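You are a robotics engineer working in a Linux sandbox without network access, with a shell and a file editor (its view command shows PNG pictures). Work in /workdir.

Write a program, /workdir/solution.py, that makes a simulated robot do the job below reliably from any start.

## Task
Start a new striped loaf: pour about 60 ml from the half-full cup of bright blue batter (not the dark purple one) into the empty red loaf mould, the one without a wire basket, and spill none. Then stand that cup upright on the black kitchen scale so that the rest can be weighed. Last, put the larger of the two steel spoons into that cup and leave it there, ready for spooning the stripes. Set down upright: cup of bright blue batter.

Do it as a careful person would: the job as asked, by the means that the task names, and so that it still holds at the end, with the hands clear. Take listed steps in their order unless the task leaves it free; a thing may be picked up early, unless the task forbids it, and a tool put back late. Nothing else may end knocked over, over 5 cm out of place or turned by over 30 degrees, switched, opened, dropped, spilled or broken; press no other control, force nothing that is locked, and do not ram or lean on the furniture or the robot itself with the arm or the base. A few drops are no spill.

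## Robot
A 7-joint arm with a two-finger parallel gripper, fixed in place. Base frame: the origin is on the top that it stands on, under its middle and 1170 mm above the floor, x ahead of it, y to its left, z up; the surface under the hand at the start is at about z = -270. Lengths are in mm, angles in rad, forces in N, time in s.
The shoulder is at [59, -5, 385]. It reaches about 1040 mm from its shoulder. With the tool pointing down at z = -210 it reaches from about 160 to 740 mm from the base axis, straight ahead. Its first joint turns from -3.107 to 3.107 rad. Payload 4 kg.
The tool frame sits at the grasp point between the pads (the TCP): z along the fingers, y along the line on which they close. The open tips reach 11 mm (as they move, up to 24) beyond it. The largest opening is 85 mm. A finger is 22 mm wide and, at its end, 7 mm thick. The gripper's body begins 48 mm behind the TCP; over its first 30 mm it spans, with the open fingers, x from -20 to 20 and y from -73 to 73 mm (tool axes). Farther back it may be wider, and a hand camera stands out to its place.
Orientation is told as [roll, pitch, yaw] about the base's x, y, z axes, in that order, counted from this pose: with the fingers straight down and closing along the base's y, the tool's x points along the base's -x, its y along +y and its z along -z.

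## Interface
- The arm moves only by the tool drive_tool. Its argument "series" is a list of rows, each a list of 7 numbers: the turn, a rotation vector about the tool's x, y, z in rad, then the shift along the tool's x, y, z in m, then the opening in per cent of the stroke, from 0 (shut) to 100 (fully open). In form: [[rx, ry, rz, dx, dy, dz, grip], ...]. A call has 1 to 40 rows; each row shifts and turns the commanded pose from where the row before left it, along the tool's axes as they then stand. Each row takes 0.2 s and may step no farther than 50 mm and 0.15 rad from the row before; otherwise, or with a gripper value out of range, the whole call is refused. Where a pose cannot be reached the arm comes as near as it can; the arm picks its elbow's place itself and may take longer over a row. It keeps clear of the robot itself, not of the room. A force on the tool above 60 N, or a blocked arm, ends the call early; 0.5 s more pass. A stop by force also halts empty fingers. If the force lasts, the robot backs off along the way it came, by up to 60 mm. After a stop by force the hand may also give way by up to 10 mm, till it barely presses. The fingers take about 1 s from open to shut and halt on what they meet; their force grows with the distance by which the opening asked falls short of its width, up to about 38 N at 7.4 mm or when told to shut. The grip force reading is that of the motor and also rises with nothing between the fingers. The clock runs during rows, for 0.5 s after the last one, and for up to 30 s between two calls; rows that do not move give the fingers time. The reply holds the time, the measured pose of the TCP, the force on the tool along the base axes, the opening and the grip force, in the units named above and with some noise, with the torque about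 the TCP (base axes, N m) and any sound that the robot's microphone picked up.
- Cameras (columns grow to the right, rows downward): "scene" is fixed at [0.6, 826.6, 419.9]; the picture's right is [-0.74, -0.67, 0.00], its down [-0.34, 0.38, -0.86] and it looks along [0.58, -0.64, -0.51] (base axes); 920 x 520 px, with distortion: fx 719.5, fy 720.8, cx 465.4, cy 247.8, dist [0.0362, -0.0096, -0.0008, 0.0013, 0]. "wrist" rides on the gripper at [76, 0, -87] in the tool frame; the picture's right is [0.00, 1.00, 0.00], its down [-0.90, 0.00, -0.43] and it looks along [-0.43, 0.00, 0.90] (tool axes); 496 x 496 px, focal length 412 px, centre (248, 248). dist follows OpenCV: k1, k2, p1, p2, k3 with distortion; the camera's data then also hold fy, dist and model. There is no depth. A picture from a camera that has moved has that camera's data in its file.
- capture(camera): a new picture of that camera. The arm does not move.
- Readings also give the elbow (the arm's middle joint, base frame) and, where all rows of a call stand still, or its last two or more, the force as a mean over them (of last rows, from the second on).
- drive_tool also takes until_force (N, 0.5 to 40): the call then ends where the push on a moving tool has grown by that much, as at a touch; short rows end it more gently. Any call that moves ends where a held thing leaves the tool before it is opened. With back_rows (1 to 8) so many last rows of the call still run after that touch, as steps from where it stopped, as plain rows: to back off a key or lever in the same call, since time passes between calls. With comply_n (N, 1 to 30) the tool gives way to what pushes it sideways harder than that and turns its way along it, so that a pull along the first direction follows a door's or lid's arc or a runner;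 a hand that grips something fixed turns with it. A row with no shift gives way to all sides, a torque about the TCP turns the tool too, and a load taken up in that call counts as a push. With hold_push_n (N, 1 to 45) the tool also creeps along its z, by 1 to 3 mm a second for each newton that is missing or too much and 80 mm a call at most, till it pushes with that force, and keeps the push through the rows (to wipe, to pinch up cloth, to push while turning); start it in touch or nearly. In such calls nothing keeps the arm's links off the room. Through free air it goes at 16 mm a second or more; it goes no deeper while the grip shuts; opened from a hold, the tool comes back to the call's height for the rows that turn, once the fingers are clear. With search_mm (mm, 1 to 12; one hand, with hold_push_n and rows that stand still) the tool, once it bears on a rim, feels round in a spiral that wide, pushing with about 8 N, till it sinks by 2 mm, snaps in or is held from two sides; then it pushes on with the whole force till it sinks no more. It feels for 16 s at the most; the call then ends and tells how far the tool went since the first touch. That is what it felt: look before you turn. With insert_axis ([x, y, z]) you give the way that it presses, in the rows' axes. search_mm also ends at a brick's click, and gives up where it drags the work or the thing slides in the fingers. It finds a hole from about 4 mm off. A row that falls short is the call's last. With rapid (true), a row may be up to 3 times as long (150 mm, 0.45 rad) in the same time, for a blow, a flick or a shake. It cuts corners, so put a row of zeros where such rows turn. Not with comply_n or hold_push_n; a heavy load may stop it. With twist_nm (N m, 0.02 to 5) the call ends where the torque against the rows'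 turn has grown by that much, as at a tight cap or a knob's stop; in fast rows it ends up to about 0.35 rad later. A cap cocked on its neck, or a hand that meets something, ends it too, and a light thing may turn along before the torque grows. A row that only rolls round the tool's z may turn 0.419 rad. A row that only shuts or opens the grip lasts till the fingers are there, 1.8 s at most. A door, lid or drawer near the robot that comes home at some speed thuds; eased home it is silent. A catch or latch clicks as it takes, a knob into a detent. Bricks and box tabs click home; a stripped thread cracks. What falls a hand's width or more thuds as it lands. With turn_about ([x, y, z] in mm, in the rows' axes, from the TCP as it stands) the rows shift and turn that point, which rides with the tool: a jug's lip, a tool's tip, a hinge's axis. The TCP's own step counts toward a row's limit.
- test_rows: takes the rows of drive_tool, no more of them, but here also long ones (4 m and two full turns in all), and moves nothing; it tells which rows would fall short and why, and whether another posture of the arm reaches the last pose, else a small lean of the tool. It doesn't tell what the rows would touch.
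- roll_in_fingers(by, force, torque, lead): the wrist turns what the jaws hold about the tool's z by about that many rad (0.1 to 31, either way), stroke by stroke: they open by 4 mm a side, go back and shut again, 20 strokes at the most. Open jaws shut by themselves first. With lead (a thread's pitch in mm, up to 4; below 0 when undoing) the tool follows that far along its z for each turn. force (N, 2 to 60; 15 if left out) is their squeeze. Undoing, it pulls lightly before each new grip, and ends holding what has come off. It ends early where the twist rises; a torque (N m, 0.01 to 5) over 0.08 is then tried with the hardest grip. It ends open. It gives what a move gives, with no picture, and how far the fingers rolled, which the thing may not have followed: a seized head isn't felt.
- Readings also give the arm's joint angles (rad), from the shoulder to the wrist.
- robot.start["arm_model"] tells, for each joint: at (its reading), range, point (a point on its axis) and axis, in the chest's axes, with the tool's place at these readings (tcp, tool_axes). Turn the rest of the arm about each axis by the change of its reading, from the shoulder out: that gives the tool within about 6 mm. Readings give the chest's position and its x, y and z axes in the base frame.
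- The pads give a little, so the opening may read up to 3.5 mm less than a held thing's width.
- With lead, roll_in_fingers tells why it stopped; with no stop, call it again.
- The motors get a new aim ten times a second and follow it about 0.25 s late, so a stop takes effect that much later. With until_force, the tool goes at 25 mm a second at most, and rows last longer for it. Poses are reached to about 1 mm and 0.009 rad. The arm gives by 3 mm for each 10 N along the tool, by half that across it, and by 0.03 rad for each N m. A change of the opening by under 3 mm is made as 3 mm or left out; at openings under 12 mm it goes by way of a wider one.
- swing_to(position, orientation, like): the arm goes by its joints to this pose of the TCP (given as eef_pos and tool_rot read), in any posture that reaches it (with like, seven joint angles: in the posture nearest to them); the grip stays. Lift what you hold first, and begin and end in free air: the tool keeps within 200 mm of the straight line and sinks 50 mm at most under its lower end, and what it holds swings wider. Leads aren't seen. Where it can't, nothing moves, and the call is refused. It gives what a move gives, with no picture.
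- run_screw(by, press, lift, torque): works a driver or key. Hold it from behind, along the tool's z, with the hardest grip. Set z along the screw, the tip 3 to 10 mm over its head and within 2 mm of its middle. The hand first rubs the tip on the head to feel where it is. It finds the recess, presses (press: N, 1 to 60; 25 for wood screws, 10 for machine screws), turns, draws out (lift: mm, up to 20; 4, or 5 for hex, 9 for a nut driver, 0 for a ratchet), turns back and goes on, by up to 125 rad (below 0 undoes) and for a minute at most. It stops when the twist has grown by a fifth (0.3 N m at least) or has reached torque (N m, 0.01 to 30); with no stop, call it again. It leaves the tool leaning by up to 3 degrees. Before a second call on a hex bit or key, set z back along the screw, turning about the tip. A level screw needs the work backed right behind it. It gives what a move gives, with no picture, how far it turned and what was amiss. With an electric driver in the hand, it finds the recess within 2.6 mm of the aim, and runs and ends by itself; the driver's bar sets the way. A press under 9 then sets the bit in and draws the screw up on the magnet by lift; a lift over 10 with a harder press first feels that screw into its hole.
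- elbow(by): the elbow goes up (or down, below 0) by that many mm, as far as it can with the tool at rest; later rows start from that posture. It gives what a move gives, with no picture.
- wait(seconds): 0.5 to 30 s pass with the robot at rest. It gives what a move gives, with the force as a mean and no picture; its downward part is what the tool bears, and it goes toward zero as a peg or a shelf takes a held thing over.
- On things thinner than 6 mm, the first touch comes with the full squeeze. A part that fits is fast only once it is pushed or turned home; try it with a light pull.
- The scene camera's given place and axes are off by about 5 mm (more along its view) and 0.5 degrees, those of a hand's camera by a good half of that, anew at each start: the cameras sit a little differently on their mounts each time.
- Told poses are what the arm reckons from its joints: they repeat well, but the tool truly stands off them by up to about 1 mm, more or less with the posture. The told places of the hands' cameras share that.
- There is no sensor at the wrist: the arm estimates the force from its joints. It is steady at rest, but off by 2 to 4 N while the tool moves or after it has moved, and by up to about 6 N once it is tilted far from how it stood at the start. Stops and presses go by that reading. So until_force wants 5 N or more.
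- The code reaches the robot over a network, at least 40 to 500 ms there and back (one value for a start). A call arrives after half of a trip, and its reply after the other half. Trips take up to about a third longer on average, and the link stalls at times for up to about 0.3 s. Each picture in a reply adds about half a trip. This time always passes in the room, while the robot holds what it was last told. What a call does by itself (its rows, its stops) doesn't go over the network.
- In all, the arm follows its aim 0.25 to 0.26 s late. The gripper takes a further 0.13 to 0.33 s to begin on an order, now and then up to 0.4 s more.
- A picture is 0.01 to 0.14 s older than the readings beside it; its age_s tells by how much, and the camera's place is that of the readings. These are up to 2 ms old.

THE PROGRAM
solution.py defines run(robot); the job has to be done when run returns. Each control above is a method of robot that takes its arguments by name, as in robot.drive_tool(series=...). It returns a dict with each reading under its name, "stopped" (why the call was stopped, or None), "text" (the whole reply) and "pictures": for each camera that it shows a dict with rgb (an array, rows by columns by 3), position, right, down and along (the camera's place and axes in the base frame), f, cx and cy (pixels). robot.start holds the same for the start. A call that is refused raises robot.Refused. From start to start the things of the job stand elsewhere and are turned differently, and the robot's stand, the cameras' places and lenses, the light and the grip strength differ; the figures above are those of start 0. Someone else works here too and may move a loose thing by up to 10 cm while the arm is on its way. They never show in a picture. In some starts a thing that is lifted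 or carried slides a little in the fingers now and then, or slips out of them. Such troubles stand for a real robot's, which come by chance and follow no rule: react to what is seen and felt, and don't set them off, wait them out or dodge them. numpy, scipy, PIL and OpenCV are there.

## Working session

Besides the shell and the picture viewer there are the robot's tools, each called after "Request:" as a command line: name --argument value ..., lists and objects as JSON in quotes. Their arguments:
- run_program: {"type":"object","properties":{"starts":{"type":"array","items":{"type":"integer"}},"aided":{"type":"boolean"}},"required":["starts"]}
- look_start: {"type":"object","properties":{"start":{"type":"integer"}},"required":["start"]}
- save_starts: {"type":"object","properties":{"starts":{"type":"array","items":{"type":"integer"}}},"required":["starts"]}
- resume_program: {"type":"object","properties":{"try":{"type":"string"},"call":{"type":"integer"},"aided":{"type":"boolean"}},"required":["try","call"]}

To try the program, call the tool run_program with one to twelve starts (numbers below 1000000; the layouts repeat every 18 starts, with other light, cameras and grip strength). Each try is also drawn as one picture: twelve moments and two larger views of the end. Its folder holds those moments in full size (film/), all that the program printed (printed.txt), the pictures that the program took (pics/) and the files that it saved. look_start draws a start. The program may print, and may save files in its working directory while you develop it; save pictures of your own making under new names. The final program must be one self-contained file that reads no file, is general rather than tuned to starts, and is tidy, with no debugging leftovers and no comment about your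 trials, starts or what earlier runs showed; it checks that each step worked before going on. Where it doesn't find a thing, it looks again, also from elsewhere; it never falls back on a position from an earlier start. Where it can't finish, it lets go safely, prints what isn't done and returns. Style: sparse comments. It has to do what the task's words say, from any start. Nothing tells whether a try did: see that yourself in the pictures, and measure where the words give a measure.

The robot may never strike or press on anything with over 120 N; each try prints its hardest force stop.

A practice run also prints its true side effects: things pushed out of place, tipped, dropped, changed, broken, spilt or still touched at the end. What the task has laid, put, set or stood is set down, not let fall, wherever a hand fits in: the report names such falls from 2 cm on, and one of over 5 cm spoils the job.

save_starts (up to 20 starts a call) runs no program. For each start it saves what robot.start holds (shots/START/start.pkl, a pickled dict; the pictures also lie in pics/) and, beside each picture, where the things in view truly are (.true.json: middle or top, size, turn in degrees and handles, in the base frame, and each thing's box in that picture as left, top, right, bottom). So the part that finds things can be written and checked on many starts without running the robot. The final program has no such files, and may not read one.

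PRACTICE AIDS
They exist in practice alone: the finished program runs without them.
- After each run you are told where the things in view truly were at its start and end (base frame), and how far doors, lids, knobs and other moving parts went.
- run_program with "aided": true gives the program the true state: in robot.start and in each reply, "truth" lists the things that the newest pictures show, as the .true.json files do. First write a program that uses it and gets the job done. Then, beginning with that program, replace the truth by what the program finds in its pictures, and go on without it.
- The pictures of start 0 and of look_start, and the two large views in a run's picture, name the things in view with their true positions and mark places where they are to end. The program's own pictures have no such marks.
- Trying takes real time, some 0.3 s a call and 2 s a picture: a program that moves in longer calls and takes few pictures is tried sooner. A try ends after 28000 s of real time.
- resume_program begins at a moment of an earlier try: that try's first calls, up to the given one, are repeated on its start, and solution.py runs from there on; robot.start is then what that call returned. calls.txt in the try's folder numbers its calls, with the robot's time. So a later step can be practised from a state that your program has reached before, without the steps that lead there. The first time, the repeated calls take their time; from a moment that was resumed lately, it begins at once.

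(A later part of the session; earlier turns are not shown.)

```bash
cd /workdir && cat src/e3_spoon.py && cat dev/inh.py
```

```text
SPOON_PITCH, HOVER = rad(65), 135.0
STAGES = np.array([(400, 480, COUNTER), (340, 480, COUNTER), (470, 545, COUNTER), (370, 565, COUNTER)])
# Grips: the place along the spoon, the hand's heading from that of the bowl, and its dip.
LAST_GRIP = (-22, 0, rad(45))
SHIFT_GRIPS = [(0, turned, rad(dip)) for dip in (90, 70, 58, 46, 38) for turned in (0, np.pi)] + [LAST_GRIP]
SKEWS = [0, 12, -12, 24, -24, 34, -34]
FINGERTIPS = np.array([11, 7, 23.5])


class Spoon:
    """The large spoon; a pose of it is its middle and its axes, the first of which points to the bowl."""

    def __init__(self, bench, cup):
        self.bench, self.arm, self.cup = bench, bench.arm, cup
        self.near = self.held = self.way_back = None

    def boxes(self):
        return [*self.bench.boxes(), cup_box(self.cup.rim)]

    def locate(self):
        for view in self.bench.views("spoon", self.near):
            for box in self.boxes():
                view.hide(box.corners())
            xy, yaw, score = find_spoon(view)
            if score > 0.3:
                pose, fit = self.refine(view, (np.r_[xy, COUNTER], turn(yaw * UP)))
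                if score + fit > 0.85:
                    self.near = xy
                    return pose
        return None

    @staticmethod
    def refine(view, pose):
        (middle, axes), fit = fit_spoon(view, pose, 10 * UP, np.array([6, 6, 0, 0.42, 0, 0.075]))
        return (middle + 10 * (axes[:, 2] - UP), turn(yaw_of(axes[:, 0]) * UP)), fit

    @staticmethod
    def grip(pose, grip, above=0.0):
        """The tool's pose with the lowest corners of the pads beside the handle, just over the counter."""
        (middle, axes), (along, turned, dip) = pose, grip
        azimuth = yaw_of(axes[:, 0]) + turned
        p = middle + along * axes[:, 0] - 10 * np.cos(dip) * heading(azimuth)
        return np.r_[p[:2], COUNTER + 23.5 * np.sin(dip) + 11 * np.cos(dip) + 1.3 + above], aim(azimuth, dip)

    def plan(self, pose, grips, skews, shares):
        """A grip and a way, low over the counter, that bring the spoon near and turn its bowl away from the robot.

        At the limit of its reach the hand comes askew, and the closing pads swing the spoon into line.
        """
        arm, boxes, (middle, axes) = self.arm, self.boxes(), pose
        front = max(600, (middle + SPOON @ axes.T)[:, 1].max() - 10)
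        for skew, share, stage in product(rad(skews), shares, STAGES):
            opening = 34 + 20 * abs(np.tan(skew))
            swivel = share * wrap(bearing(stage) - yaw_of(axes[:, 0]) - skew)
            way = [(middle + k * (stage - middle), turn(k * swivel * UP) @ axes) for k in np.linspace(0, 1, 6)]
            outlines = np.array([p + SPOON @ (turn(skew * UP) @ R).T for p, R in way[1:]])
            if min(box.distance(outlines).min() for box in boxes) < 12 or outlines[-1, :, 1].max() > front:
                continue
            for grip in np.array(grips) + [0, skew, 0]:
                poses = [self.grip(way[0], grip)] + [self.grip(step, grip, 8) for step in way]
                for hover in arm.postures(*self.grip(way[0], grip, HOVER), boxes):
                    if arm.rehearse(hover, poses, boxes, opening) is not None:
                        return grip, opening, hover, poses[2:]
        return None

    def fetch(self, pose, grip, opening, hover, way):
        arm = self.arm
        arm.go(hover)
        clear = (height for height in (45, 65, 90)
                 if arm.rehearse(hover, [self.grip(pose, grip, height - 8)], self.boxes()) is not None)
        arm.glide(*self.grip(pose, grip, next(clear, HOVER)))
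        pose, fit = self.refine(arm.look(), pose)
        if fit < 0.33:
            raise Setback("the spoon is no longer where it lay")
        arm.jaws(opening)
        arm.glide(*self.grip(pose, grip, 8), speed=60)
        arm.move(*self.grip(pose, grip), speed=15, until_force=8)
        arm.jaws(0, 4)
        self.held, self.way_back = (arm.R.T @ (pose[0] - arm.p), arm.R.T @ pose[1]), None
        if arm.gap < 1.2:
            raise Setback("the fingers missed the spoon")
        arm.glide(arm.p + 8 * UP, speed=30)
        for step in way:
            arm.glide(*step, speed=120, spin=0.7)
            self.near = arm.p

    def plan_drag(self, pose):
        """A posture over one end of the spoon, the pose that presses the shut fingers on it, and a clear shift."""
        arm, boxes, (middle, axes) = self.arm, self.boxes(), pose
        outline = middle + SPOON @ axes.T
        least = min(12, *(box.distance(outline).min() - 1 for box in boxes))
        skews = rad(sorted(range(-48, 49, 6), key=abs))
        for along, roll, dip, skew in product((68, 80, -75), rad([0, -90, 90]), rad([70, 58, 46, 38]), skews):
            spot = middle + along * axes[:, 0]
            R = aim(bearing(spot) + skew, dip, roll)
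            p = spot + 4 * UP + R @ (np.sign(R[2].round(1)) * FINGERTIPS)
            for hover, stage in product(arm.postures(p + HOVER * UP, R, boxes), STAGES):
                shift = 110 * unit(stage - middle)
                way = outline + np.linspace(0, shift, 8)[:, None]
                if (min(box.distance(way).min() for box in boxes) > least
                        and arm.rehearse(hover, [(p, R), (p + shift, R)], boxes, 0) is not None):
                    return hover, (p, R), shift
        raise Trouble("the spoon is out of reach")

    def drag(self, hover, pressed, shift):
        arm, (p, R) = self.arm, pressed
        arm.go(hover)
        arm.jaws(0)
        arm.glide(p + 18 * UP, R, speed=80)
        arm.move(p - 3 * UP, speed=8, until_force=6)
        arm.move(arm.p + shift - 1.5 * UP, speed=50)
        self.near = self.near + shift[:2]
        arm.move(arm.p + HOVER * UP)
        arm.jaws(85)

    def check(self):
        """See how the spoon sits in the fingers; it must be held by its edges, with either side up."""
        arm = self.arm
        if arm.gap < 6:
            raise Setback("the spoon has turned in the fingers")
        view, pivot, reach = arm.look(), np.array([LAST_GRIP[0], 0, 10]), np.array([8, 0.5, 0, 0.21, 0.25, 0.05])
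        pinch, axes = arm.p + arm.R @ (self.held[0] + self.held[1] @ pivot), arm.R @ self.held[1]
        fits = [fit_spoon(view, (pinch - side @ pivot, side), pivot, reach) for side in (axes, axes * [1, -1, -1])]
        (middle, axes), fit = max(fits, key=lambda fit: fit[1])
        if fit < 0.35:
            raise Setback("the spoon has slid in the fingers")
        self.held = arm.R.T @ (middle - arm.p), arm.R.T @ axes
        return view

    def dipped(self, azimuth, depth, ahead=0):
        """The tool's pose that holds the spoon steeply, its tip this deep in the cup."""
        R = aim(azimuth, SPOON_PITCH + np.arctan2(self.held[1][0, 0], self.held[1][2, 0]))
        tip = self.cup.rim + (6 + 0.1 * depth + ahead) * heading(azimuth) - depth * UP
        return tip - R @ (self.held[0] + self.held[1] @ SPOON_TIP), R

    def approach(self):
        """The heading and the posture over the cup that are the shortest clear swing away."""
        arm, options = self.arm, []
        for azimuth in bearing(self.cup.rim) + rad(np.arange(55, 120, 15)):
            way = [self.dipped(azimuth, depth) for depth in (-20, DEPTH)]
            for hover in arm.postures(*self.dipped(azimuth, -45, 45)):
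                room = min(arm.clearance(q, self.boxes()) for q in np.linspace(arm.q, hover, 14))
                if room > 10 and arm.rehearse(hover, way) is not None:
                    options.append((min(room, 40) - 20 * np.abs(hover - arm.q).sum(), azimuth, hover))
        if not options:
            raise Setback("the spoon cannot be brought over the cup from here")
        return max(options, key=lambda option: option[0])[1:]

    def sight_cup(self, view):
        rim, _, seen = fit_rim(view, self.cup.rim, UP, standing=True)
        if seen < 0.4:
            raise Setback("the cup is no longer where it stood")
        self.cup.rim = rim

    def take(self):
        """Move the spoon to a better place until the grip that serves for the cup is possible; False if it is gone."""
        for _ in range(7):
            pose = self.locate()
            if pose is None:
                return False
            plan = self.plan(pose, [LAST_GRIP], [0], [1])
            if plan:
                self.fetch(pose, *plan)
                return True
            plan = self.plan(pose, SHIFT_GRIPS, SKEWS, [1, 0.75, 0.5, 0])
            if plan:
                self.fetch(pose, *plan)
                self.let_go()
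            else:
                self.drag(*self.plan_drag(pose))
        raise Trouble("the spoon could not be brought within reach")

    def put_in_cup(self):
        arm = self.arm
        self.check()
        arm.glide(arm.p + 110 * UP)
        azimuth, hover = self.approach()
        self.way_back = arm.q
        arm.swing(hover)
        self.sight_cup(self.check())
        arm.glide(*self.dipped(azimuth, -20), speed=70)
        arm.glide(*self.dipped(azimuth, 45), speed=50)
        arm.move(*self.dipped(azimuth, DEPTH - 11), speed=20, until_force=6)
        self.release(-arm.R[:, 2])

    def in_cup(self, view):
        self.sight_cup(view)
        return handle_score(view, self.cup.rim) > 0.46

    def release(self, away):
        arm = self.arm
        arm.jaws(35, 4)
        self.held = None
        arm.move(arm.p + 60 * away, speed=60)
        arm.opening = 85.0
        arm.move(arm.p + 60 * UP)

    def let_go(self):
        """Lay the spoon on the counter, if it is still in the hand."""
        arm = self.arm
        if arm.gap > 1.2:
            if self.way_back is not None:
                arm.move(np.r_[arm.p[:2], max(arm.p[2], 25)])
                arm.swing(self.way_back)
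            low = np.abs(arm.R[2]) @ FINGERTIPS
            arm.move(np.r_[arm.p[:2], COUNTER + low + 9], speed=100)
            arm.move(np.r_[arm.p[:2], COUNTER + low + 1.3], speed=15, until_force=6)
        self.release(UP)
exec(open('/workdir/dev/hh.py').read())
from multiprocessing import Pool
pv=np.array([-22,0,10.])
lying=(np.array([0,0,COUNTER]),np.eye(3));p,R=Spoon.grip(lying,LAST_GRIP);H=R.T@(lying[0]-p),R.T@lying[1]
cases=[]
for d in sorted(glob.glob('runs/037*')):cases.append((sorted(glob.glob(d+'/pics/*.png'))[-3:-1],14))
g=lambda d,*n:[glob.glob(f'runs/{d}*/{k}_*')[0] for k in n]
cases+=[(g('036',12,13),1),(g('036',16,17),1),(g('036',20,21),1),(g('036',29,30),1),(g('036',25,21),1),(g('033',18,19),14),(g('033',22,23),14),(g('032','06','07'),14),(g('031',21,23),40),(g('031',26,28),40)]
def fit2(view, spoon, pivot, reach, prior):
    strips, step = spoon_strips() - pivot, np.array([1.5, 1.0, 1.5, 0.1, 0.012, 0.012])
    def poses(changes):
        changes = np.atleast_2d(changes) * step * (np.array(reach) > 0)
        return spoon[0] + (pivot + changes[:, :3]) @ spoon[1].T, spoon[1] @ turn(changes[:, 3:])
    def sc(c):
        c=np.atleast_2d(c);return edge_scores(view, strips, *poses(c))-prior*np.abs(c[:,4])*step[4]
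    grid = np.array(list(product(*(np.arange(-count, count + 1) for count in reach // step))))
    best = grid[sc(grid).argmax()]
    fit = minimize(lambda x: -sc(x)[0], best, method="Nelder-Mead",options={"initial_simplex": best + np.eye(7, 6) - 0.3, "maxfev": 250})
    (origin,), (axes,) = poses(fit.x)
    return (origin - axes @ pivot, axes), -fit.fun
def one(c):
    fs,z=c;vs=[pview(f,pmount(f.split('/pics')[0]),9.2) if f.endswith('png') else view(f,0) for f in fs];rng=np.random.default_rng(0);out=fs[0][5:22]
    for roll,prior in CONF:
        E=[];F=[]
        for k in range(4):
            held=H[0]+H[1]@rng.normal(0,[1.5,.5,.7]),H[1]@turn(rng.normal(0,[0,.005,.005]))
            for v in vs:
                pinch,axes=v.p+v.R@(held[0]+held[1]@pv),v.R@held[1]
                (m,A),f=max([fit2(v,(pinch-s@pv,s),pv,np.array([8,.5,0,roll,.25,.05]),prior) for s in(axes,axes*[1,-1,-1])],key=lambda f:f[1])
                held=v.R.T@(m-v.p),v.R.T@A;F.append(f)
            E.append(H[1].T@(held[0]+held[1]@SPOON_TIP-H[0])-[93,0,z])
        E=np.array(E);out+=f' | x{E[:,0].min():3.0f}..{E[:,0].max():2.0f} z{E[:,2].min():3.0f}..{E[:,2].max():2.0f} f{min(F):.2f}'
    return out
CONF=eval(sys.argv[1])
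with Pool(4) as P:print('\n'.join(P.map(one,cases)))
```

```bash
cd /workdir && cat src/f_run.py src/e1_bench.py src/e2_cup.py; cat dev/sub.py final.sh dev/chk.py
```

```text
TILT, TILT_FILL, ML_PER_DEGREE = 92.7, 212.5, 2.5
POUR, WEIGH, PUT_SPOON = "pour 60 ml into the mould", "stand the cup on the scale", "put the large spoon in the cup"


class Job:
    def __init__(self, robot):
        self.arm = Arm(robot)
        self.bench = Bench(self.arm)
        self.cup = Cup(self.bench)
        self.spoon = Spoon(self.bench, self.cup)
        self.done = dict.fromkeys((POUR, WEIGH, PUT_SPOON), False)

    def let_go(self):
        """Put down what is in the hand, if anything, and lift the hand clear."""
        if not (self.cup.held or self.spoon.held):
            self.arm.move(np.r_[self.arm.p[:2], max(self.arm.p[2], -70)])
            return self.arm.jaws(85)
        for _ in range(3):
            with suppress(Setback):
                return (self.cup if self.cup.held else self.spoon).let_go()
        raise Trouble("what is in the hand could not be put down")

    def attempt(self, step, *arguments):
        for _ in range(15):
            try:
                return step(*arguments)
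            except Setback as setback:
                print(f"Trying again: {setback}.")
                self.let_go()
        raise Trouble("it went wrong too often")

    def pour(self, extra):
        """Tilting to the same angle again adds next to nothing, so a pour that was cut short can be repeated."""
        self.done[WEIGH] = False
        self.cup.take()
        self.cup.bring_to_mould()
        self.cup.pour(TILT + np.clip((TILT_FILL - self.cup.filled) / ML_PER_DEGREE, -12, 12) + extra)

    def weigh(self):
        cup = self.cup
        self.done[WEIGH] = not cup.held and cup.on_pan()
        if not self.done[WEIGH]:
            if not cup.held:
                cup.take()
            cup.bring_to_scale()
            cup.stand(self.bench.pan())
            self.done[WEIGH] = cup.on_pan()
        if not self.done[WEIGH]:
            raise Setback("the cup is not on the pan")

    def put_spoon(self):
        spoon = self.spoon
        if spoon.near is not None:
            self.weigh()
        if spoon.take():
            spoon.put_in_cup()
            if not spoon.in_cup(self.arm.look()):
                raise Setback("the spoon is not in the cup")
        elif not spoon.in_cup(self.cup.locate()):
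            raise Trouble("the large spoon was not found")

    def work(self):
        self.arm.get_ready()
        self.bench.survey()
        extra = 0.0
        for _ in range(3):
            self.attempt(self.pour, extra)
            self.attempt(self.weigh)
            amount = self.attempt(self.bench.poured)
            if amount > 47:
                break
            extra += min((57 - amount) / ML_PER_DEGREE, 10)
        else:
            raise Trouble("too little batter is in the mould")
        self.done[POUR] = True
        self.attempt(self.put_spoon)
        self.done[PUT_SPOON] = True


def run(robot):
    job = Job(robot)
    try:
        job.work()
    except (Trouble, robot.Refused) as trouble:
        print(f"Stopping: {trouble}.")
        with suppress(Trouble, robot.Refused):
            job.let_go()
    undone = [step for step, done in job.done.items() if not done]
    print(f"Not done: {'; '.join(undone)}." if undone else "Done.")


LOOKOUTS = {"mould": [(740, 370), (620, 480), (760, 280), (560, 330)],
            "scale": [(410, 220), (480, 300), (350, 320)],
            "spare cup": [(260, 320), (190, 340), (220, 420)],
            "cup": [(440, 420), (360, 480), (560, 480), (400, 280), (600, 340)],
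            "spoon": [(560, 510), (430, 490), (700, 510), (330, 470), (480, 370), (680, 340), (300, 300)]}


class Bench:
    """What stands where on the counter."""

    def __init__(self, arm):
        self.arm = arm
        self.mould = self.scale = None
        self.others = []
        self.outset = arm.look("scene")

    def views(self, name, near=None):
        """Pictures from one lookout after another."""
        for x, y in ([] if near is None else [near[:2]]) + LOOKOUTS[name]:
            view = self.arm.peer(np.array([x, y, COUNTER + 30]), bearing((x, y)) - rad(60), 400)
            if view:
                yield view

    def locate(self, name, finder, least):
        seen = []
        for view in self.views(name):
            seen.append(view)
            box, score = finder(seen)
            if score > least and len(seen) > 1:
                return box
        raise Trouble(f"the {name} was not found")

    def survey(self):
        self.mould = self.locate("mould", find_mould, 0.6)
        self.scale = self.locate("scale", find_scale, 0.45)
        spares = (find_cup(view, blue=False) for view in self.views("spare cup"))
        self.others = next(([cup_box(rim)] for rim, score in spares if score > 0.15), [])

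    def changed(self, rim):
        """Whether the mould or the scale has been moved; if so, its new place is noted. The cup's rim is given."""
        view = self.arm.look("scene")
        view.hide(cup_box(rim).corners())
        mould, scale = (trace(box, self.outset, view) for box in (self.mould, self.scale))
        self.mould, self.scale = mould or self.mould, scale or self.scale
        return bool(mould or scale)

    def mould_axis(self):
        """The heading along the mould towards the robot."""
        return self.mould.yaw + np.pi * (np.cos(self.mould.yaw - bearing(self.mould.middle)) > 0)

    def pouring_place(self):
        return self.mould.middle + 50 * heading(self.mould_axis())

    def poured(self):
        view = self.arm.peer(self.pouring_place() - 40 * UP, self.mould_axis() + np.pi, 380)
        return pool_volume(view or next(self.views("mould", self.mould.middle)), self.mould)

    def boxes(self):
        return [self.mould, self.scale, *self.others]

    def pan(self):
        """Where the cup's rim is when it stands in the middle of the scale's pan."""
        return np.r_[(self.scale.middle - 18 * heading(self.scale.yaw))[:2], PAN_TOP + CUP_HEIGHT]


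SIDE_DIP, GRIP_HEIGHT = rad(22), 56.0
CARRY = MOULD_TOP + 35 + CUP_HEIGHT


class Cup:
    """The cup of blue batter: its rim's middle where it last stood, and its rim and axis in the hand."""

    def __init__(self, bench):
        self.bench, self.arm = bench, bench.arm
        self.rim = self.held = self.filled = None

    def locate(self):
        for view in self.bench.views("cup", self.rim):
            rim, score = max((find_cup(view, floor) for floor in (COUNTER, PAN_TOP)), key=lambda fit: fit[1])
            if score > 0.27:
                self.rim = rim
                return view
        raise Trouble("the cup of blue batter was not found standing")

    @staticmethod
    def grip(rim, azimuth, back=0.0, above=0.0):
        R = aim(azimuth, SIDE_DIP)
        return rim + (GRIP_HEIGHT - CUP_HEIGHT + above) * UP - 5 * heading(azimuth) - back * R[:, 2], R

    def approach(self, rim):
        """The heading with the most room for the hand beside the cup, and the posture to begin it from."""
        arm, boxes, options = self.arm, self.bench.boxes(), []
        for azimuth in bearing(rim) - rad(np.arange(30, 100, 7)):
            way = [self.grip(rim, azimuth, *stage) for stage in ((100, 120), (100, 0), (0, 0))]
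            for hover in [q for q in arm.postures(*way[0]) if abs(q[6]) < 1.5][:1]:
                beside, there = (arm.rehearse(hover, way[1:end], boxes) for end in (2, 3))
                if there is not None:
                    room = min(arm.clearance(beside, boxes), arm.clearance(there, boxes), 40)
                    options.append((room + 100 * arm.kin.margin(there), azimuth, hover))
        if not options:
            raise Trouble("the cup is out of reach")
        return max(options, key=lambda option: option[0])[1:]

    def take(self):
        arm = self.arm
        self.locate()
        rim = self.rim
        azimuth, hover = self.approach(rim)
        arm.go(hover)
        depths, shore = np.arange(25, 75, 0.2), 0
        for back, speed in ((100, 150), (55, 80), (0, 50)):
            arm.glide(*self.grip(rim, azimuth, back), speed=speed)
            view = arm.look()
            rim, axis, seen = fit_rim(view, rim, UP)
            if seen < 0.6 or axis[2] < 0.99 or abs(rim[2] - self.rim[2]) > 6:
                arm.glide(*self.grip(self.rim, azimuth, 100), speed=70)
                raise Setback("the cup is no longer where it stood")
            shore = shore + shore_scores(view, rim, depths)
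        self.filled = self.filled or volume(depths[shore.argmax()])
        arm.glide(*self.grip(rim, azimuth), speed=30)
        self.held = arm.R.T @ (rim - arm.p), arm.R.T @ UP
        arm.jaws(72, 4)
        self.check()
        arm.glide(arm.p + 15 * UP, speed=40)
        self.check()

    def check(self):
        """Keep a gentle hold of the cup and see how it now sits in the fingers."""
        arm = self.arm
        while arm.squeeze < 10 and arm.opening > 62:
            arm.jaws(arm.opening - 3.1, 3)
        if arm.gap < arm.opening + 1:
            raise Setback("the cup is not in the fingers")
        *held, seen = track_rim(arm.look(), *self.held)
        if seen > 0.7:
            self.held = held

    def pose(self, rim, azimuth, tilt=np.zeros(3)):
        """The tool's pose that puts the held cup's rim there, tilted by a rotation vector."""
        R = aim(azimuth, SIDE_DIP)
        R = turn(tilt) @ turn(np.cross(R @ self.held[1], UP)) @ R
        return rim - R @ self.held[0], R

    def rim_in_hand(self):
        return self.arm.p + self.arm.R @ self.held[0]

    def carry(self, xy=None, azimuth=None):
        """Take the cup upright, above the moulds, to a place and a heading; what is left out stays."""
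        arm = self.arm
        start = np.r_[self.rim_in_hand()[:2], yaw_of(arm.R[:, 2])]
        goal = np.r_[start[:2] if xy is None else xy[:2], start[2] if azimuth is None else azimuth]
        for x, y, azimuth in np.linspace(start, goal, int(abs(goal[2] - start[2]) / rad(45)) + 2)[1:]:
            arm.glide(*self.pose(np.array([x, y, CARRY]), azimuth), speed=100, spin=0.4)
            arm.raise_elbow()

    def pour_pose(self, tilt):
        """The cup tilted along the mould towards the robot, its lip low over the middle line."""
        along, outward = self.bench.mould_axis(), bearing(self.bench.mould.middle)
        forward = along + np.clip(wrap(outward + rad(138) - along), -rad(22), rad(22)) + tilt / 2 - rad(46)
        lip, way = self.bench.pouring_place(), heading(forward)
        lip[2] = MOULD_TOP + 35 + CUP_HEIGHT * max(np.cos(tilt + TAPER), 0)
        rim = lip - RIM * (np.cos(tilt) * way - np.sin(tilt) * UP)
        return self.pose(rim, wrap(forward - rad(64)), tilt * np.cross(UP, way))

    def tilted(self):
        return np.degrees(np.arccos(min(self.arm.R[2] @ self.held[1], 1)))

    def tilt(self, angle, rate):
        """Turn the cup about its lip to an angle, in degrees and degrees a second."""
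        arm = self.arm
        angles = np.linspace(self.tilted(), angle, int(np.ceil(5 * abs(angle - self.tilted()) / rate)) + 1)
        first, *poses = (self.pour_pose(rad(angle)) for angle in angles)
        if not arm.follow(line((arm.p, arm.R), first, 60, 0.25) + poses):
            raise Setback(f"the pour was stopped: {arm.stopped}")

    def bring_to_mould(self):
        p, R = self.pour_pose(0)
        self.carry()
        self.carry(p + R @ self.held[0], bearing(p) - rad(30))
        self.carry(azimuth=yaw_of(R[:, 2]))
        if self.bench.changed(self.rim_in_hand()):
            p, R = self.pour_pose(0)
            self.carry(p + R @ self.held[0], yaw_of(R[:, 2]))
        self.check()

    def pour(self, angle):
        """The batter is stiff, so the tilt sets the amount; a second tilt frees what stuck in the first."""
        for pause, hold in ((50, 3), (angle - 15, 4)):
            self.tilt(pause, 15)
            self.check()
            self.tilt(angle, 15)
            self.arm.wait(hold)
        self.tilt(0, 18)
        self.arm.wait(5)

    def bring_over(self, rim):
        azimuth = self.approach(rim)[0]
        self.carry(azimuth=min(yaw_of(self.arm.R[:, 2]), bearing(self.arm.p) - rad(35)))
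        self.check()
        self.carry(rim, azimuth)

    def bring_to_scale(self):
        self.bench.changed(self.rim_in_hand())
        self.bring_over(self.bench.pan())
        if self.bench.changed(self.rim_in_hand()):
            self.bring_over(self.bench.pan())

    def lowered(self, rim, height):
        """The pose over a standing place; a cup pitched in the fingers leans a little, to keep the wrist up."""
        azimuth = yaw_of(self.arm.R[:, 2])
        lean = np.clip(rad(16) + np.arcsin(self.held[1][2]), 0, rad(8))
        rim = rim + (height + 34 * lean) * UP + lean * CUP_HEIGHT * heading(azimuth)
        return self.pose(rim, azimuth, lean * np.cross(UP, heading(azimuth)))

    def stand(self, rim):
        arm = self.arm
        arm.glide(*self.lowered(rim, 20), speed=70)
        self.check()
        arm.glide(*self.lowered(rim, 6), speed=40)
        arm.move(*self.lowered(rim, -1.5), speed=8, until_force=7)
        self.rim = rim
        self.release()

    def on_pan(self):
        """Look whether the cup stands in the middle of the scale's pan."""
        scale, score = find_scale([self.locate()])
        if score > 0.45 and np.linalg.norm(scale.middle - self.bench.scale.middle) > 12:
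            self.bench.scale = scale
        return np.linalg.norm(self.rim - self.bench.pan()) < 18

    def release(self):
        arm = self.arm
        arm.jaws(85, 4)
        self.held = None
        arm.move(arm.p - 95 * arm.R[:, 2], speed=70)
        arm.move(arm.p + 110 * UP)

    def let_go(self):
        """Put the cup back where it stood, if it is still in the hand."""
        if self.arm.gap < self.arm.opening + 1:
            return self.release()
        if self.tilted() > 25:
            self.tilt(0, 18)
            self.arm.wait(5)
        self.bring_over(self.rim)
        self.stand(self.rim)
def sub(f,a,b):
    f='/workdir/'+f
    s=open(f).read();assert s.count(a)==1,(f,a,s.count(a));open(f,'w').write(s.replace(a,b))
#!/bin/sh
cd /workdir && cat src/*.py > solution.py && python3 -c "import ast;ast.parse(open('solution.py').read())"
exec(open('/workdir/dev/hh.py').read())
cols=[]
for d in sorted(glob.glob(sys.argv[1])):
    s=int(d.split('start')[1]);P=np.array(truth(s)['kitchen scale pan']['top'])
    fs=sorted(glob.glob(d+'/pics/*.png'));k=max(i for i,f in enumerate(fs) if 'scene' in f)
    high=[f for f in fs[k+1:] if json.load(open(f[:-4]+'.json'))['position'][2]>40]
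    v=pview(high[0]);u,w=np.meshgrid(np.arange(-42,42,.5),np.arange(80,125,.5))
    im=cv2.remap(v.rgb,v.pixels(P+np.stack([-u,w,0*u],-1)).astype(np.float32),None,cv2.INTER_CUBIC)[...,::-1].clip(0,255).astype(np.uint8).copy()
    cv2.putText(im,str(s),(2,12),0,.45,(0,255,255),1)
    end=cv2.imread(sorted(glob.glob(d+'/film/*'))[-1]);sc=pview(fs[0]);c=(sc.pixels(P+[40,60,50])*end.shape[1]/920).astype(int);r=int(125*end.shape[1]/920)
    end=end[max(c[1]-r,0):c[1]+r,max(c[0]-r,0):c[0]+r]
    cols.append(np.vstack([im]+[cv2.resize(x,(168,168),interpolation=cv2.INTER_AREA) for x in (cv2.imread(high[0]),cv2.imread(high[1]),cv2.imread(fs[-1]),end)]))
cv2.imwrite('/tmp/m.png',np.hstack(cols))
```

```bash
cd /workdir && cat src/a_kin.py src/b_arm.py
```

```text
"""Pour 60 ml of blue batter into the empty mould, stand the cup on the scale, put the large spoon in it."""
from contextlib import suppress
from itertools import product

import cv2
import numpy as np
from scipy.ndimage import map_coordinates
from scipy.optimize import least_squares, minimize
from scipy.spatial.transform import Rotation

rad = np.radians
UP = np.array([0.0, 0.0, 1.0])
TOOL_DOWN = np.diag([-1.0, 1.0, -1.0])
COUNTER = -270.0
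MOULD_TOP, PAN_TOP = COUNTER + 95, COUNTER + 19


class Trouble(Exception):
    """A step that cannot be completed."""


class Setback(Trouble):
    """A step that went wrong and is worth another try."""


def unit(v):
    return v / np.linalg.norm(v, axis=-1, keepdims=True)


def turn(vector):
    return Rotation.from_rotvec(vector).as_matrix()


def turn_between(a, b):
    return Rotation.from_matrix(b @ a.T).as_rotvec()


def heading(azimuth):
    return np.array([np.cos(azimuth), np.sin(azimuth), 0.0])


def yaw_of(vector):
    return np.arctan2(vector[1], vector[0])


def wrap(angle):
    return (angle + np.pi) % (2 * np.pi) - np.pi


def bearing(point):
    return np.arctan2(point[1], point[0] - 60)


def aim(azimuth, dip, roll=0.0):
    """Tool axes with the fingers dipping below the heading and, unrolled, the camera on top."""
    z = np.cos(dip) * heading(azimuth) - np.sin(dip) * UP
    x = np.sin(dip) * heading(azimuth) + np.cos(dip) * UP
    return np.column_stack([x, np.cross(z, x), z]) @ turn([0, 0, roll])


def line(start, goal, speed, spin):
    """Poses 0.2 s apart on a straight line, eased at both ends."""
    shift, twist = goal[0] - start[0], turn_between(start[1], goal[1])
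    count = int(np.ceil(7.5 * max(np.linalg.norm(shift) / speed, np.linalg.norm(twist) / spin, 0.1)))
    u = np.arange(1, count + 1) / count
    return [(start[0] + k * shift, turn(k * twist) @ start[1]) for k in u * u * (3 - 2 * u)]


class Kinematics:
    def __init__(self, start):
        model = start["arm_model"]
        chest, origin = np.array(start["chest axes"]).T, np.array(start["chest position"])
        self.at = np.array(model["at"])
        self.low, self.high = np.array(model["range"]).T
        self.points = np.array(model["point"]) @ chest.T + origin
        self.axes = unit(np.array(model["axis"]) @ chest.T)
        self.tcp = chest @ model["tcp"] + origin
        self.tool = Rotation.from_matrix(chest @ np.array(model["tool_axes"]).T).as_matrix()
        tcp, tool, points, axes = self.forward(np.zeros(7))
        self.shoulder = np.array([*points[0, :2], points[1, 2]])
        self.upper, self.fore, self.hand = np.diff([points[1, 2], points[3, 2], points[5, 2], tcp[2]])
        self.wrist_signs = np.sign(np.diag(axes[4:] @ tool[:, [2, 1, 2]]))

    def forward(self, q):
        """TCP, tool axes, and a point on and the direction of each joint's axis."""
        R, shift = np.eye(3), np.zeros(3)
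        points, axes = np.zeros((7, 3)), np.zeros((7, 3))
        for i, step in enumerate(turn(self.axes * (q - self.at)[:, None])):
            points[i], axes[i] = R @ self.points[i] + shift, R @ self.axes[i]
            R = R @ step
            shift = points[i] - R @ self.points[i]
        return R @ self.tcp + shift, R @ self.tool, points, axes

    def solve(self, p, R, q):
        """The joint angles nearest to q that reach the pose, or None."""
        low, high = self.low + 0.04, self.high - 0.04
        for _ in range(25):
            tcp, tool, points, axes = self.forward(q)
            error = np.r_[(p - tcp) / 400, turn_between(tool, R)]
            if np.abs(error).max() < 1e-3:
                return q
            J = np.vstack([np.cross(axes, tcp - points).T / 400, axes.T])
            for _ in range(2):
                step = J.T @ np.linalg.solve(J @ J.T + 5e-4 * np.eye(6), error)
                J[:, ((q <= low) & (step < 0)) | ((q >= high) & (step > 0))] = 0
            q = np.clip(q + step * min(1, 0.3 / (np.abs(step).max() + 1e-9)), low, high)
        return None

    def mirror(self, q):
        """The same posture with the shoulder turned the way it was at the start."""
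        return np.r_[wrap(q[0] + np.pi), -q[1], wrap(q[2] + np.pi), q[3:]] if self.at[1] < 0 else q

    def postures(self, p, R, swivel):
        """Both wrist solutions with the elbow swung out of the vertical plane by the swivel angle."""
        reach = p - self.hand * R[:, 2] - self.shoulder
        span, way = np.linalg.norm(reach), unit(reach)
        if span > self.upper + self.fore - 4:
            return []
        along = (span ** 2 + self.upper ** 2 - self.fore ** 2) / (2 * span)
        out = turn(-swivel * way) @ unit(UP - way * way[2])
        elbow = along * way + np.sqrt(max(self.upper ** 2 - along ** 2, 0)) * out
        q = np.zeros(7)
        q[:2] = np.arctan2(elbow[1], elbow[0]), np.arccos(elbow[2] / self.upper)
        fore = (turn(q[0] * UP) @ turn([0, q[1], 0])).T @ unit(reach - elbow)
        q[2:4] = -np.arctan2(fore[1], fore[0]), np.arccos(fore[2])
        q = self.mirror(q)
        rest = self.forward(q)[1].T @ R
        first, last = np.arctan2(rest[1, 2], rest[0, 2]), np.arctan2(rest[2, 1], -rest[2, 0])
        bend = np.arccos(np.clip(rest[2, 2], -1, 1))
        found = []
        for wrist in ((first, bend, last), (first + np.pi, -bend, last + np.pi)):
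            guess = np.r_[q[:4], wrap(np.array(wrist)) * self.wrist_signs]
            if self.margin(guess) > 0:
                found.append(self.solve(p, R, guess))
        return [q for q in found if q is not None]

    def margin(self, q):
        return np.minimum(q - self.low, self.high - q).min()


class Box:
    """An upright box: middle, half sizes, the heading of its first side and the radius of its corners."""

    def __init__(self, middle, half, yaw=0.0, corner=0.0):
        self.middle, self.half, self.yaw, self.corner = np.array(middle, float), np.array(half, float), yaw, corner
        self.axes = turn(yaw * UP)

    @classmethod
    def between(cls, low, high):
        return cls(np.add(high, low) / 2, np.subtract(high, low) / 2)

    def distance(self, points):
        beyond = np.abs((points - self.middle) @ self.axes) - self.half
        aside = np.linalg.norm(np.maximum(beyond[..., :2] + self.corner, 0), axis=-1) - self.corner
        return np.hypot(np.maximum(aside, 0), np.maximum(beyond[..., 2], 0))

    def corners(self):
        return self.middle + (np.mgrid[-1:2:2, -1:2:2, -1:2:2].reshape(3, -1).T * self.half) @ self.axes.T


LAMP = Box.between([210, -215, 555], [515, 255, 1500])
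KEEP_OUT = [LAMP,
            Box.between([-500, -400, COUNTER], [195, 210, 10]),
            Box.between([195, -400, COUNTER], [1200, -45, -40]),
            Box.between([515, -45, COUNTER], [1200, 215, -155]),
            Box.between([-500, -400, -1200], [1500, 660, COUNTER])]
CROWDED = Box.between([-500, -400, COUNTER], [1500, 660, -140])
CAMERA = np.array([76.0, 0.0, -87.0])
HAND = np.array([[0, 0, z, 47] for z in (-309, -260, -210, -160)] + [[0, 0, -105, 41]]
                + [[76, y, -102, 19] for y in (-30, 0, 30)] + [[0, y, -62, 20] for y in (-50, 50)], float)


class Arm:
    def __init__(self, robot):
        self.robot = robot
        self.kin = Kinematics(robot.start)
        self.opening, self.mount = 85.0, np.zeros(3)
        self.read(robot.start)

    def read(self, reply):
        self.p = np.array(reply["eef_pos"], float)
        self.R = Rotation.from_euler("xyz", reply["tool_rot"]).as_matrix() @ TOOL_DOWN
        self.q = np.array(reply["joint angles"], float)
        self.gap, self.squeeze, self.stopped = reply["finger_gap"], reply["grasp_force"], reply["stopped"]

    def rows(self, poses):
        p, R, series = self.p, self.R, []
        for p_next, R_next in poses:
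            step = np.r_[R.T @ turn_between(R, R_next), R.T @ (p_next - p) / 1000, self.opening / 0.85]
            series.append(np.minimum(step, 100).tolist())
            p, R = p_next, R_next
        return series

    def follow(self, poses, **stops):
        """Drive through the poses; False if the arm was stopped on the way."""
        for first in range(0, len(poses), 40):
            self.read(self.robot.drive_tool(series=self.rows(poses[first:first + 40]), **stops))
            if self.stopped:
                return False
        return True

    def move(self, p, R=None, speed=150, spin=0.5, **stops):
        goal = (np.array(p, float), self.R if R is None else R)
        return self.follow(line((self.p, self.R), goal, speed, spin), **stops)

    def glide(self, p, R=None, **how):
        if not self.move(p, R, **how):
            raise Setback(f"the arm was stopped: {self.stopped}")

    def jaws(self, opening, rows=2):
        self.opening = float(np.clip(opening, 0, 85))
        self.follow([(self.p, self.R)] * rows)

    def raise_elbow(self):
        self.read(self.robot.elbow(by=150))

    def wait(self, seconds):
        self.read(self.robot.wait(seconds=seconds))

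    def look(self, camera="wrist"):
        view = View(self.robot.capture(camera=camera)["pictures"][camera], self.p, self.R)
        if camera == "wrist":
            view.origin = self.p + self.R @ CAMERA + self.mount @ view.axes
            inner, tip = self.gap / 2 - 1, 27 - 0.15 * self.gap
            finger = np.array([[x, y, z] for x in (-13, 13)
                               for y, z in ((inner, tip), (inner + 12, tip), (inner, -60), (inner + 36, -45))])
            for side in (-1, 1):
                view.hide(self.p + (finger * [1, side, 1]) @ self.R.T)
        else:
            for point, radius in zip(*self.body(self.q)):
                view.hide(point + 1.3 * radius * ring(unit(point - view.origin), np.linspace(0, 6, 12)))
        return view

    def body(self, q, opening=85):
        """Balls that stand for the links, the hand, its camera and its fingers."""
        p, R, joints, _ = self.kin.forward(q)
        hand = np.vstack([HAND, [[0, side * (opening / 2 + out), z, 14]
                                 for side in (-1, 1) for out, z in ((5, 0), (15, -28))]])
        links = np.vstack([np.linspace(joints[1], joints[3], 6), np.linspace(joints[3], joints[5], 5)])
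        return np.vstack([links, p + hand[:, :3] @ R.T]), np.r_[np.full(11, 55.0), hand[:, 3]]

    def clearance(self, q, boxes=(), opening=85):
        points, radii = self.body(q, opening)
        return min((box.distance(points) - radii).min() for box in (*KEEP_OUT, *boxes))

    def rehearse(self, q, poses, boxes=(), opening=85):
        """The posture after straight moves from q through the poses; None if they are out of reach or touch a box."""
        last = self.kin.forward(q)[:2]
        for pose in poses:
            for step in line(last, pose, 350, 1.2):
                q = self.kin.solve(*step, q)
                if q is None or abs(q[5]) > 1.9 or q[3] < 0.15 or self.clearance(q, boxes, opening) < 0:
                    return None
            last = pose
        return q

    def postures(self, p, R, boxes=()):
        """Postures that reach the pose without touching anything, the most comfortable first."""
        found = []
        for swivel in (0.1, 0.3, 0.55, 0.85, -0.2):
            for q in self.kin.postures(p, R, swivel):
                if abs(q[5]) < 1.85 and self.clearance(q, boxes) > 3:
                    strain = abs(swivel - 0.1) + 3 * max(0.35 - self.kin.margin(q), 0) + 2 * max(0.3 - abs(q[5]), 0)
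                    found.append((strain + 0.1 * np.abs(q - self.q).sum(), q))
        return [q for _, q in sorted(found, key=lambda f: f[0])]

    def swing(self, goal):
        """Go by the joints, in pieces short enough for the arm to take the straight way."""
        for q in np.linspace(self.q, goal, int(np.abs(goal - self.q).max() / 0.9) + 2)[1:]:
            p, R = self.kin.forward(q)[:2]
            angles = Rotation.from_matrix(R @ TOOL_DOWN).as_euler("xyz")
            try:
                self.read(self.robot.swing_to(position=p.tolist(), orientation=angles.tolist(), like=q.tolist()))
            except self.robot.Refused:
                self.move(p, R)
            if self.stopped:
                raise Setback(f"the arm was stopped: {self.stopped}")

    def hub(self, q):
        """A posture clear of everything, with the wrist as in q."""
        return self.kin.mirror(np.r_[1.6, 1.4, 0.4, 0.7, q[4:]])

    def go(self, goal):
        """Swing to a posture over the things on the counter, by way of the hub if need be."""
        for route in ([goal], [self.hub(self.q), goal], [self.hub(goal), goal],
                      [self.hub(self.q), self.hub(goal), goal]):
            way = np.vstack([np.linspace(a, b, 16) for a, b in zip([self.q] + route, route)])
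            room = [self.clearance(q, [CROWDED]) for q in way]
            if min(room) >= min(25, room[0] - 5, room[-1] - 5):
                break
        for q in route:
            self.swing(q)

    def peer(self, target, azimuth, distance):
        """Look down at a place with the hand camera; None if no posture does that."""
        for dip, turned in ((55, 0), (45, 0), (55, -0.5), (45, 0.5)):
            R = aim(azimuth + turned, rad(dip))
            found = self.postures(target - R @ (CAMERA + distance * np.array([-0.33, 0, 0.94])), R, [CROWDED])
            if found:
                self.go(found[0])
                return self.look()
        return None

    def get_ready(self):
        """Turn the elbow out from under or beside the lamp, and see how the hand camera sits."""
        first = self.look()
        if self.kin.forward(self.q)[2][3, 1] < 170 and abs(self.q[1]) > 1.2:
            self.swing(np.r_[self.q[0], np.sign(self.q[1]) * 1.46, self.q[2:]])
        hub = self.hub(self.q)
        self.swing(np.r_[hub[0], self.q[1:]])
        self.swing(hub)
        self.mount = find_mount([self.look(), first])
```

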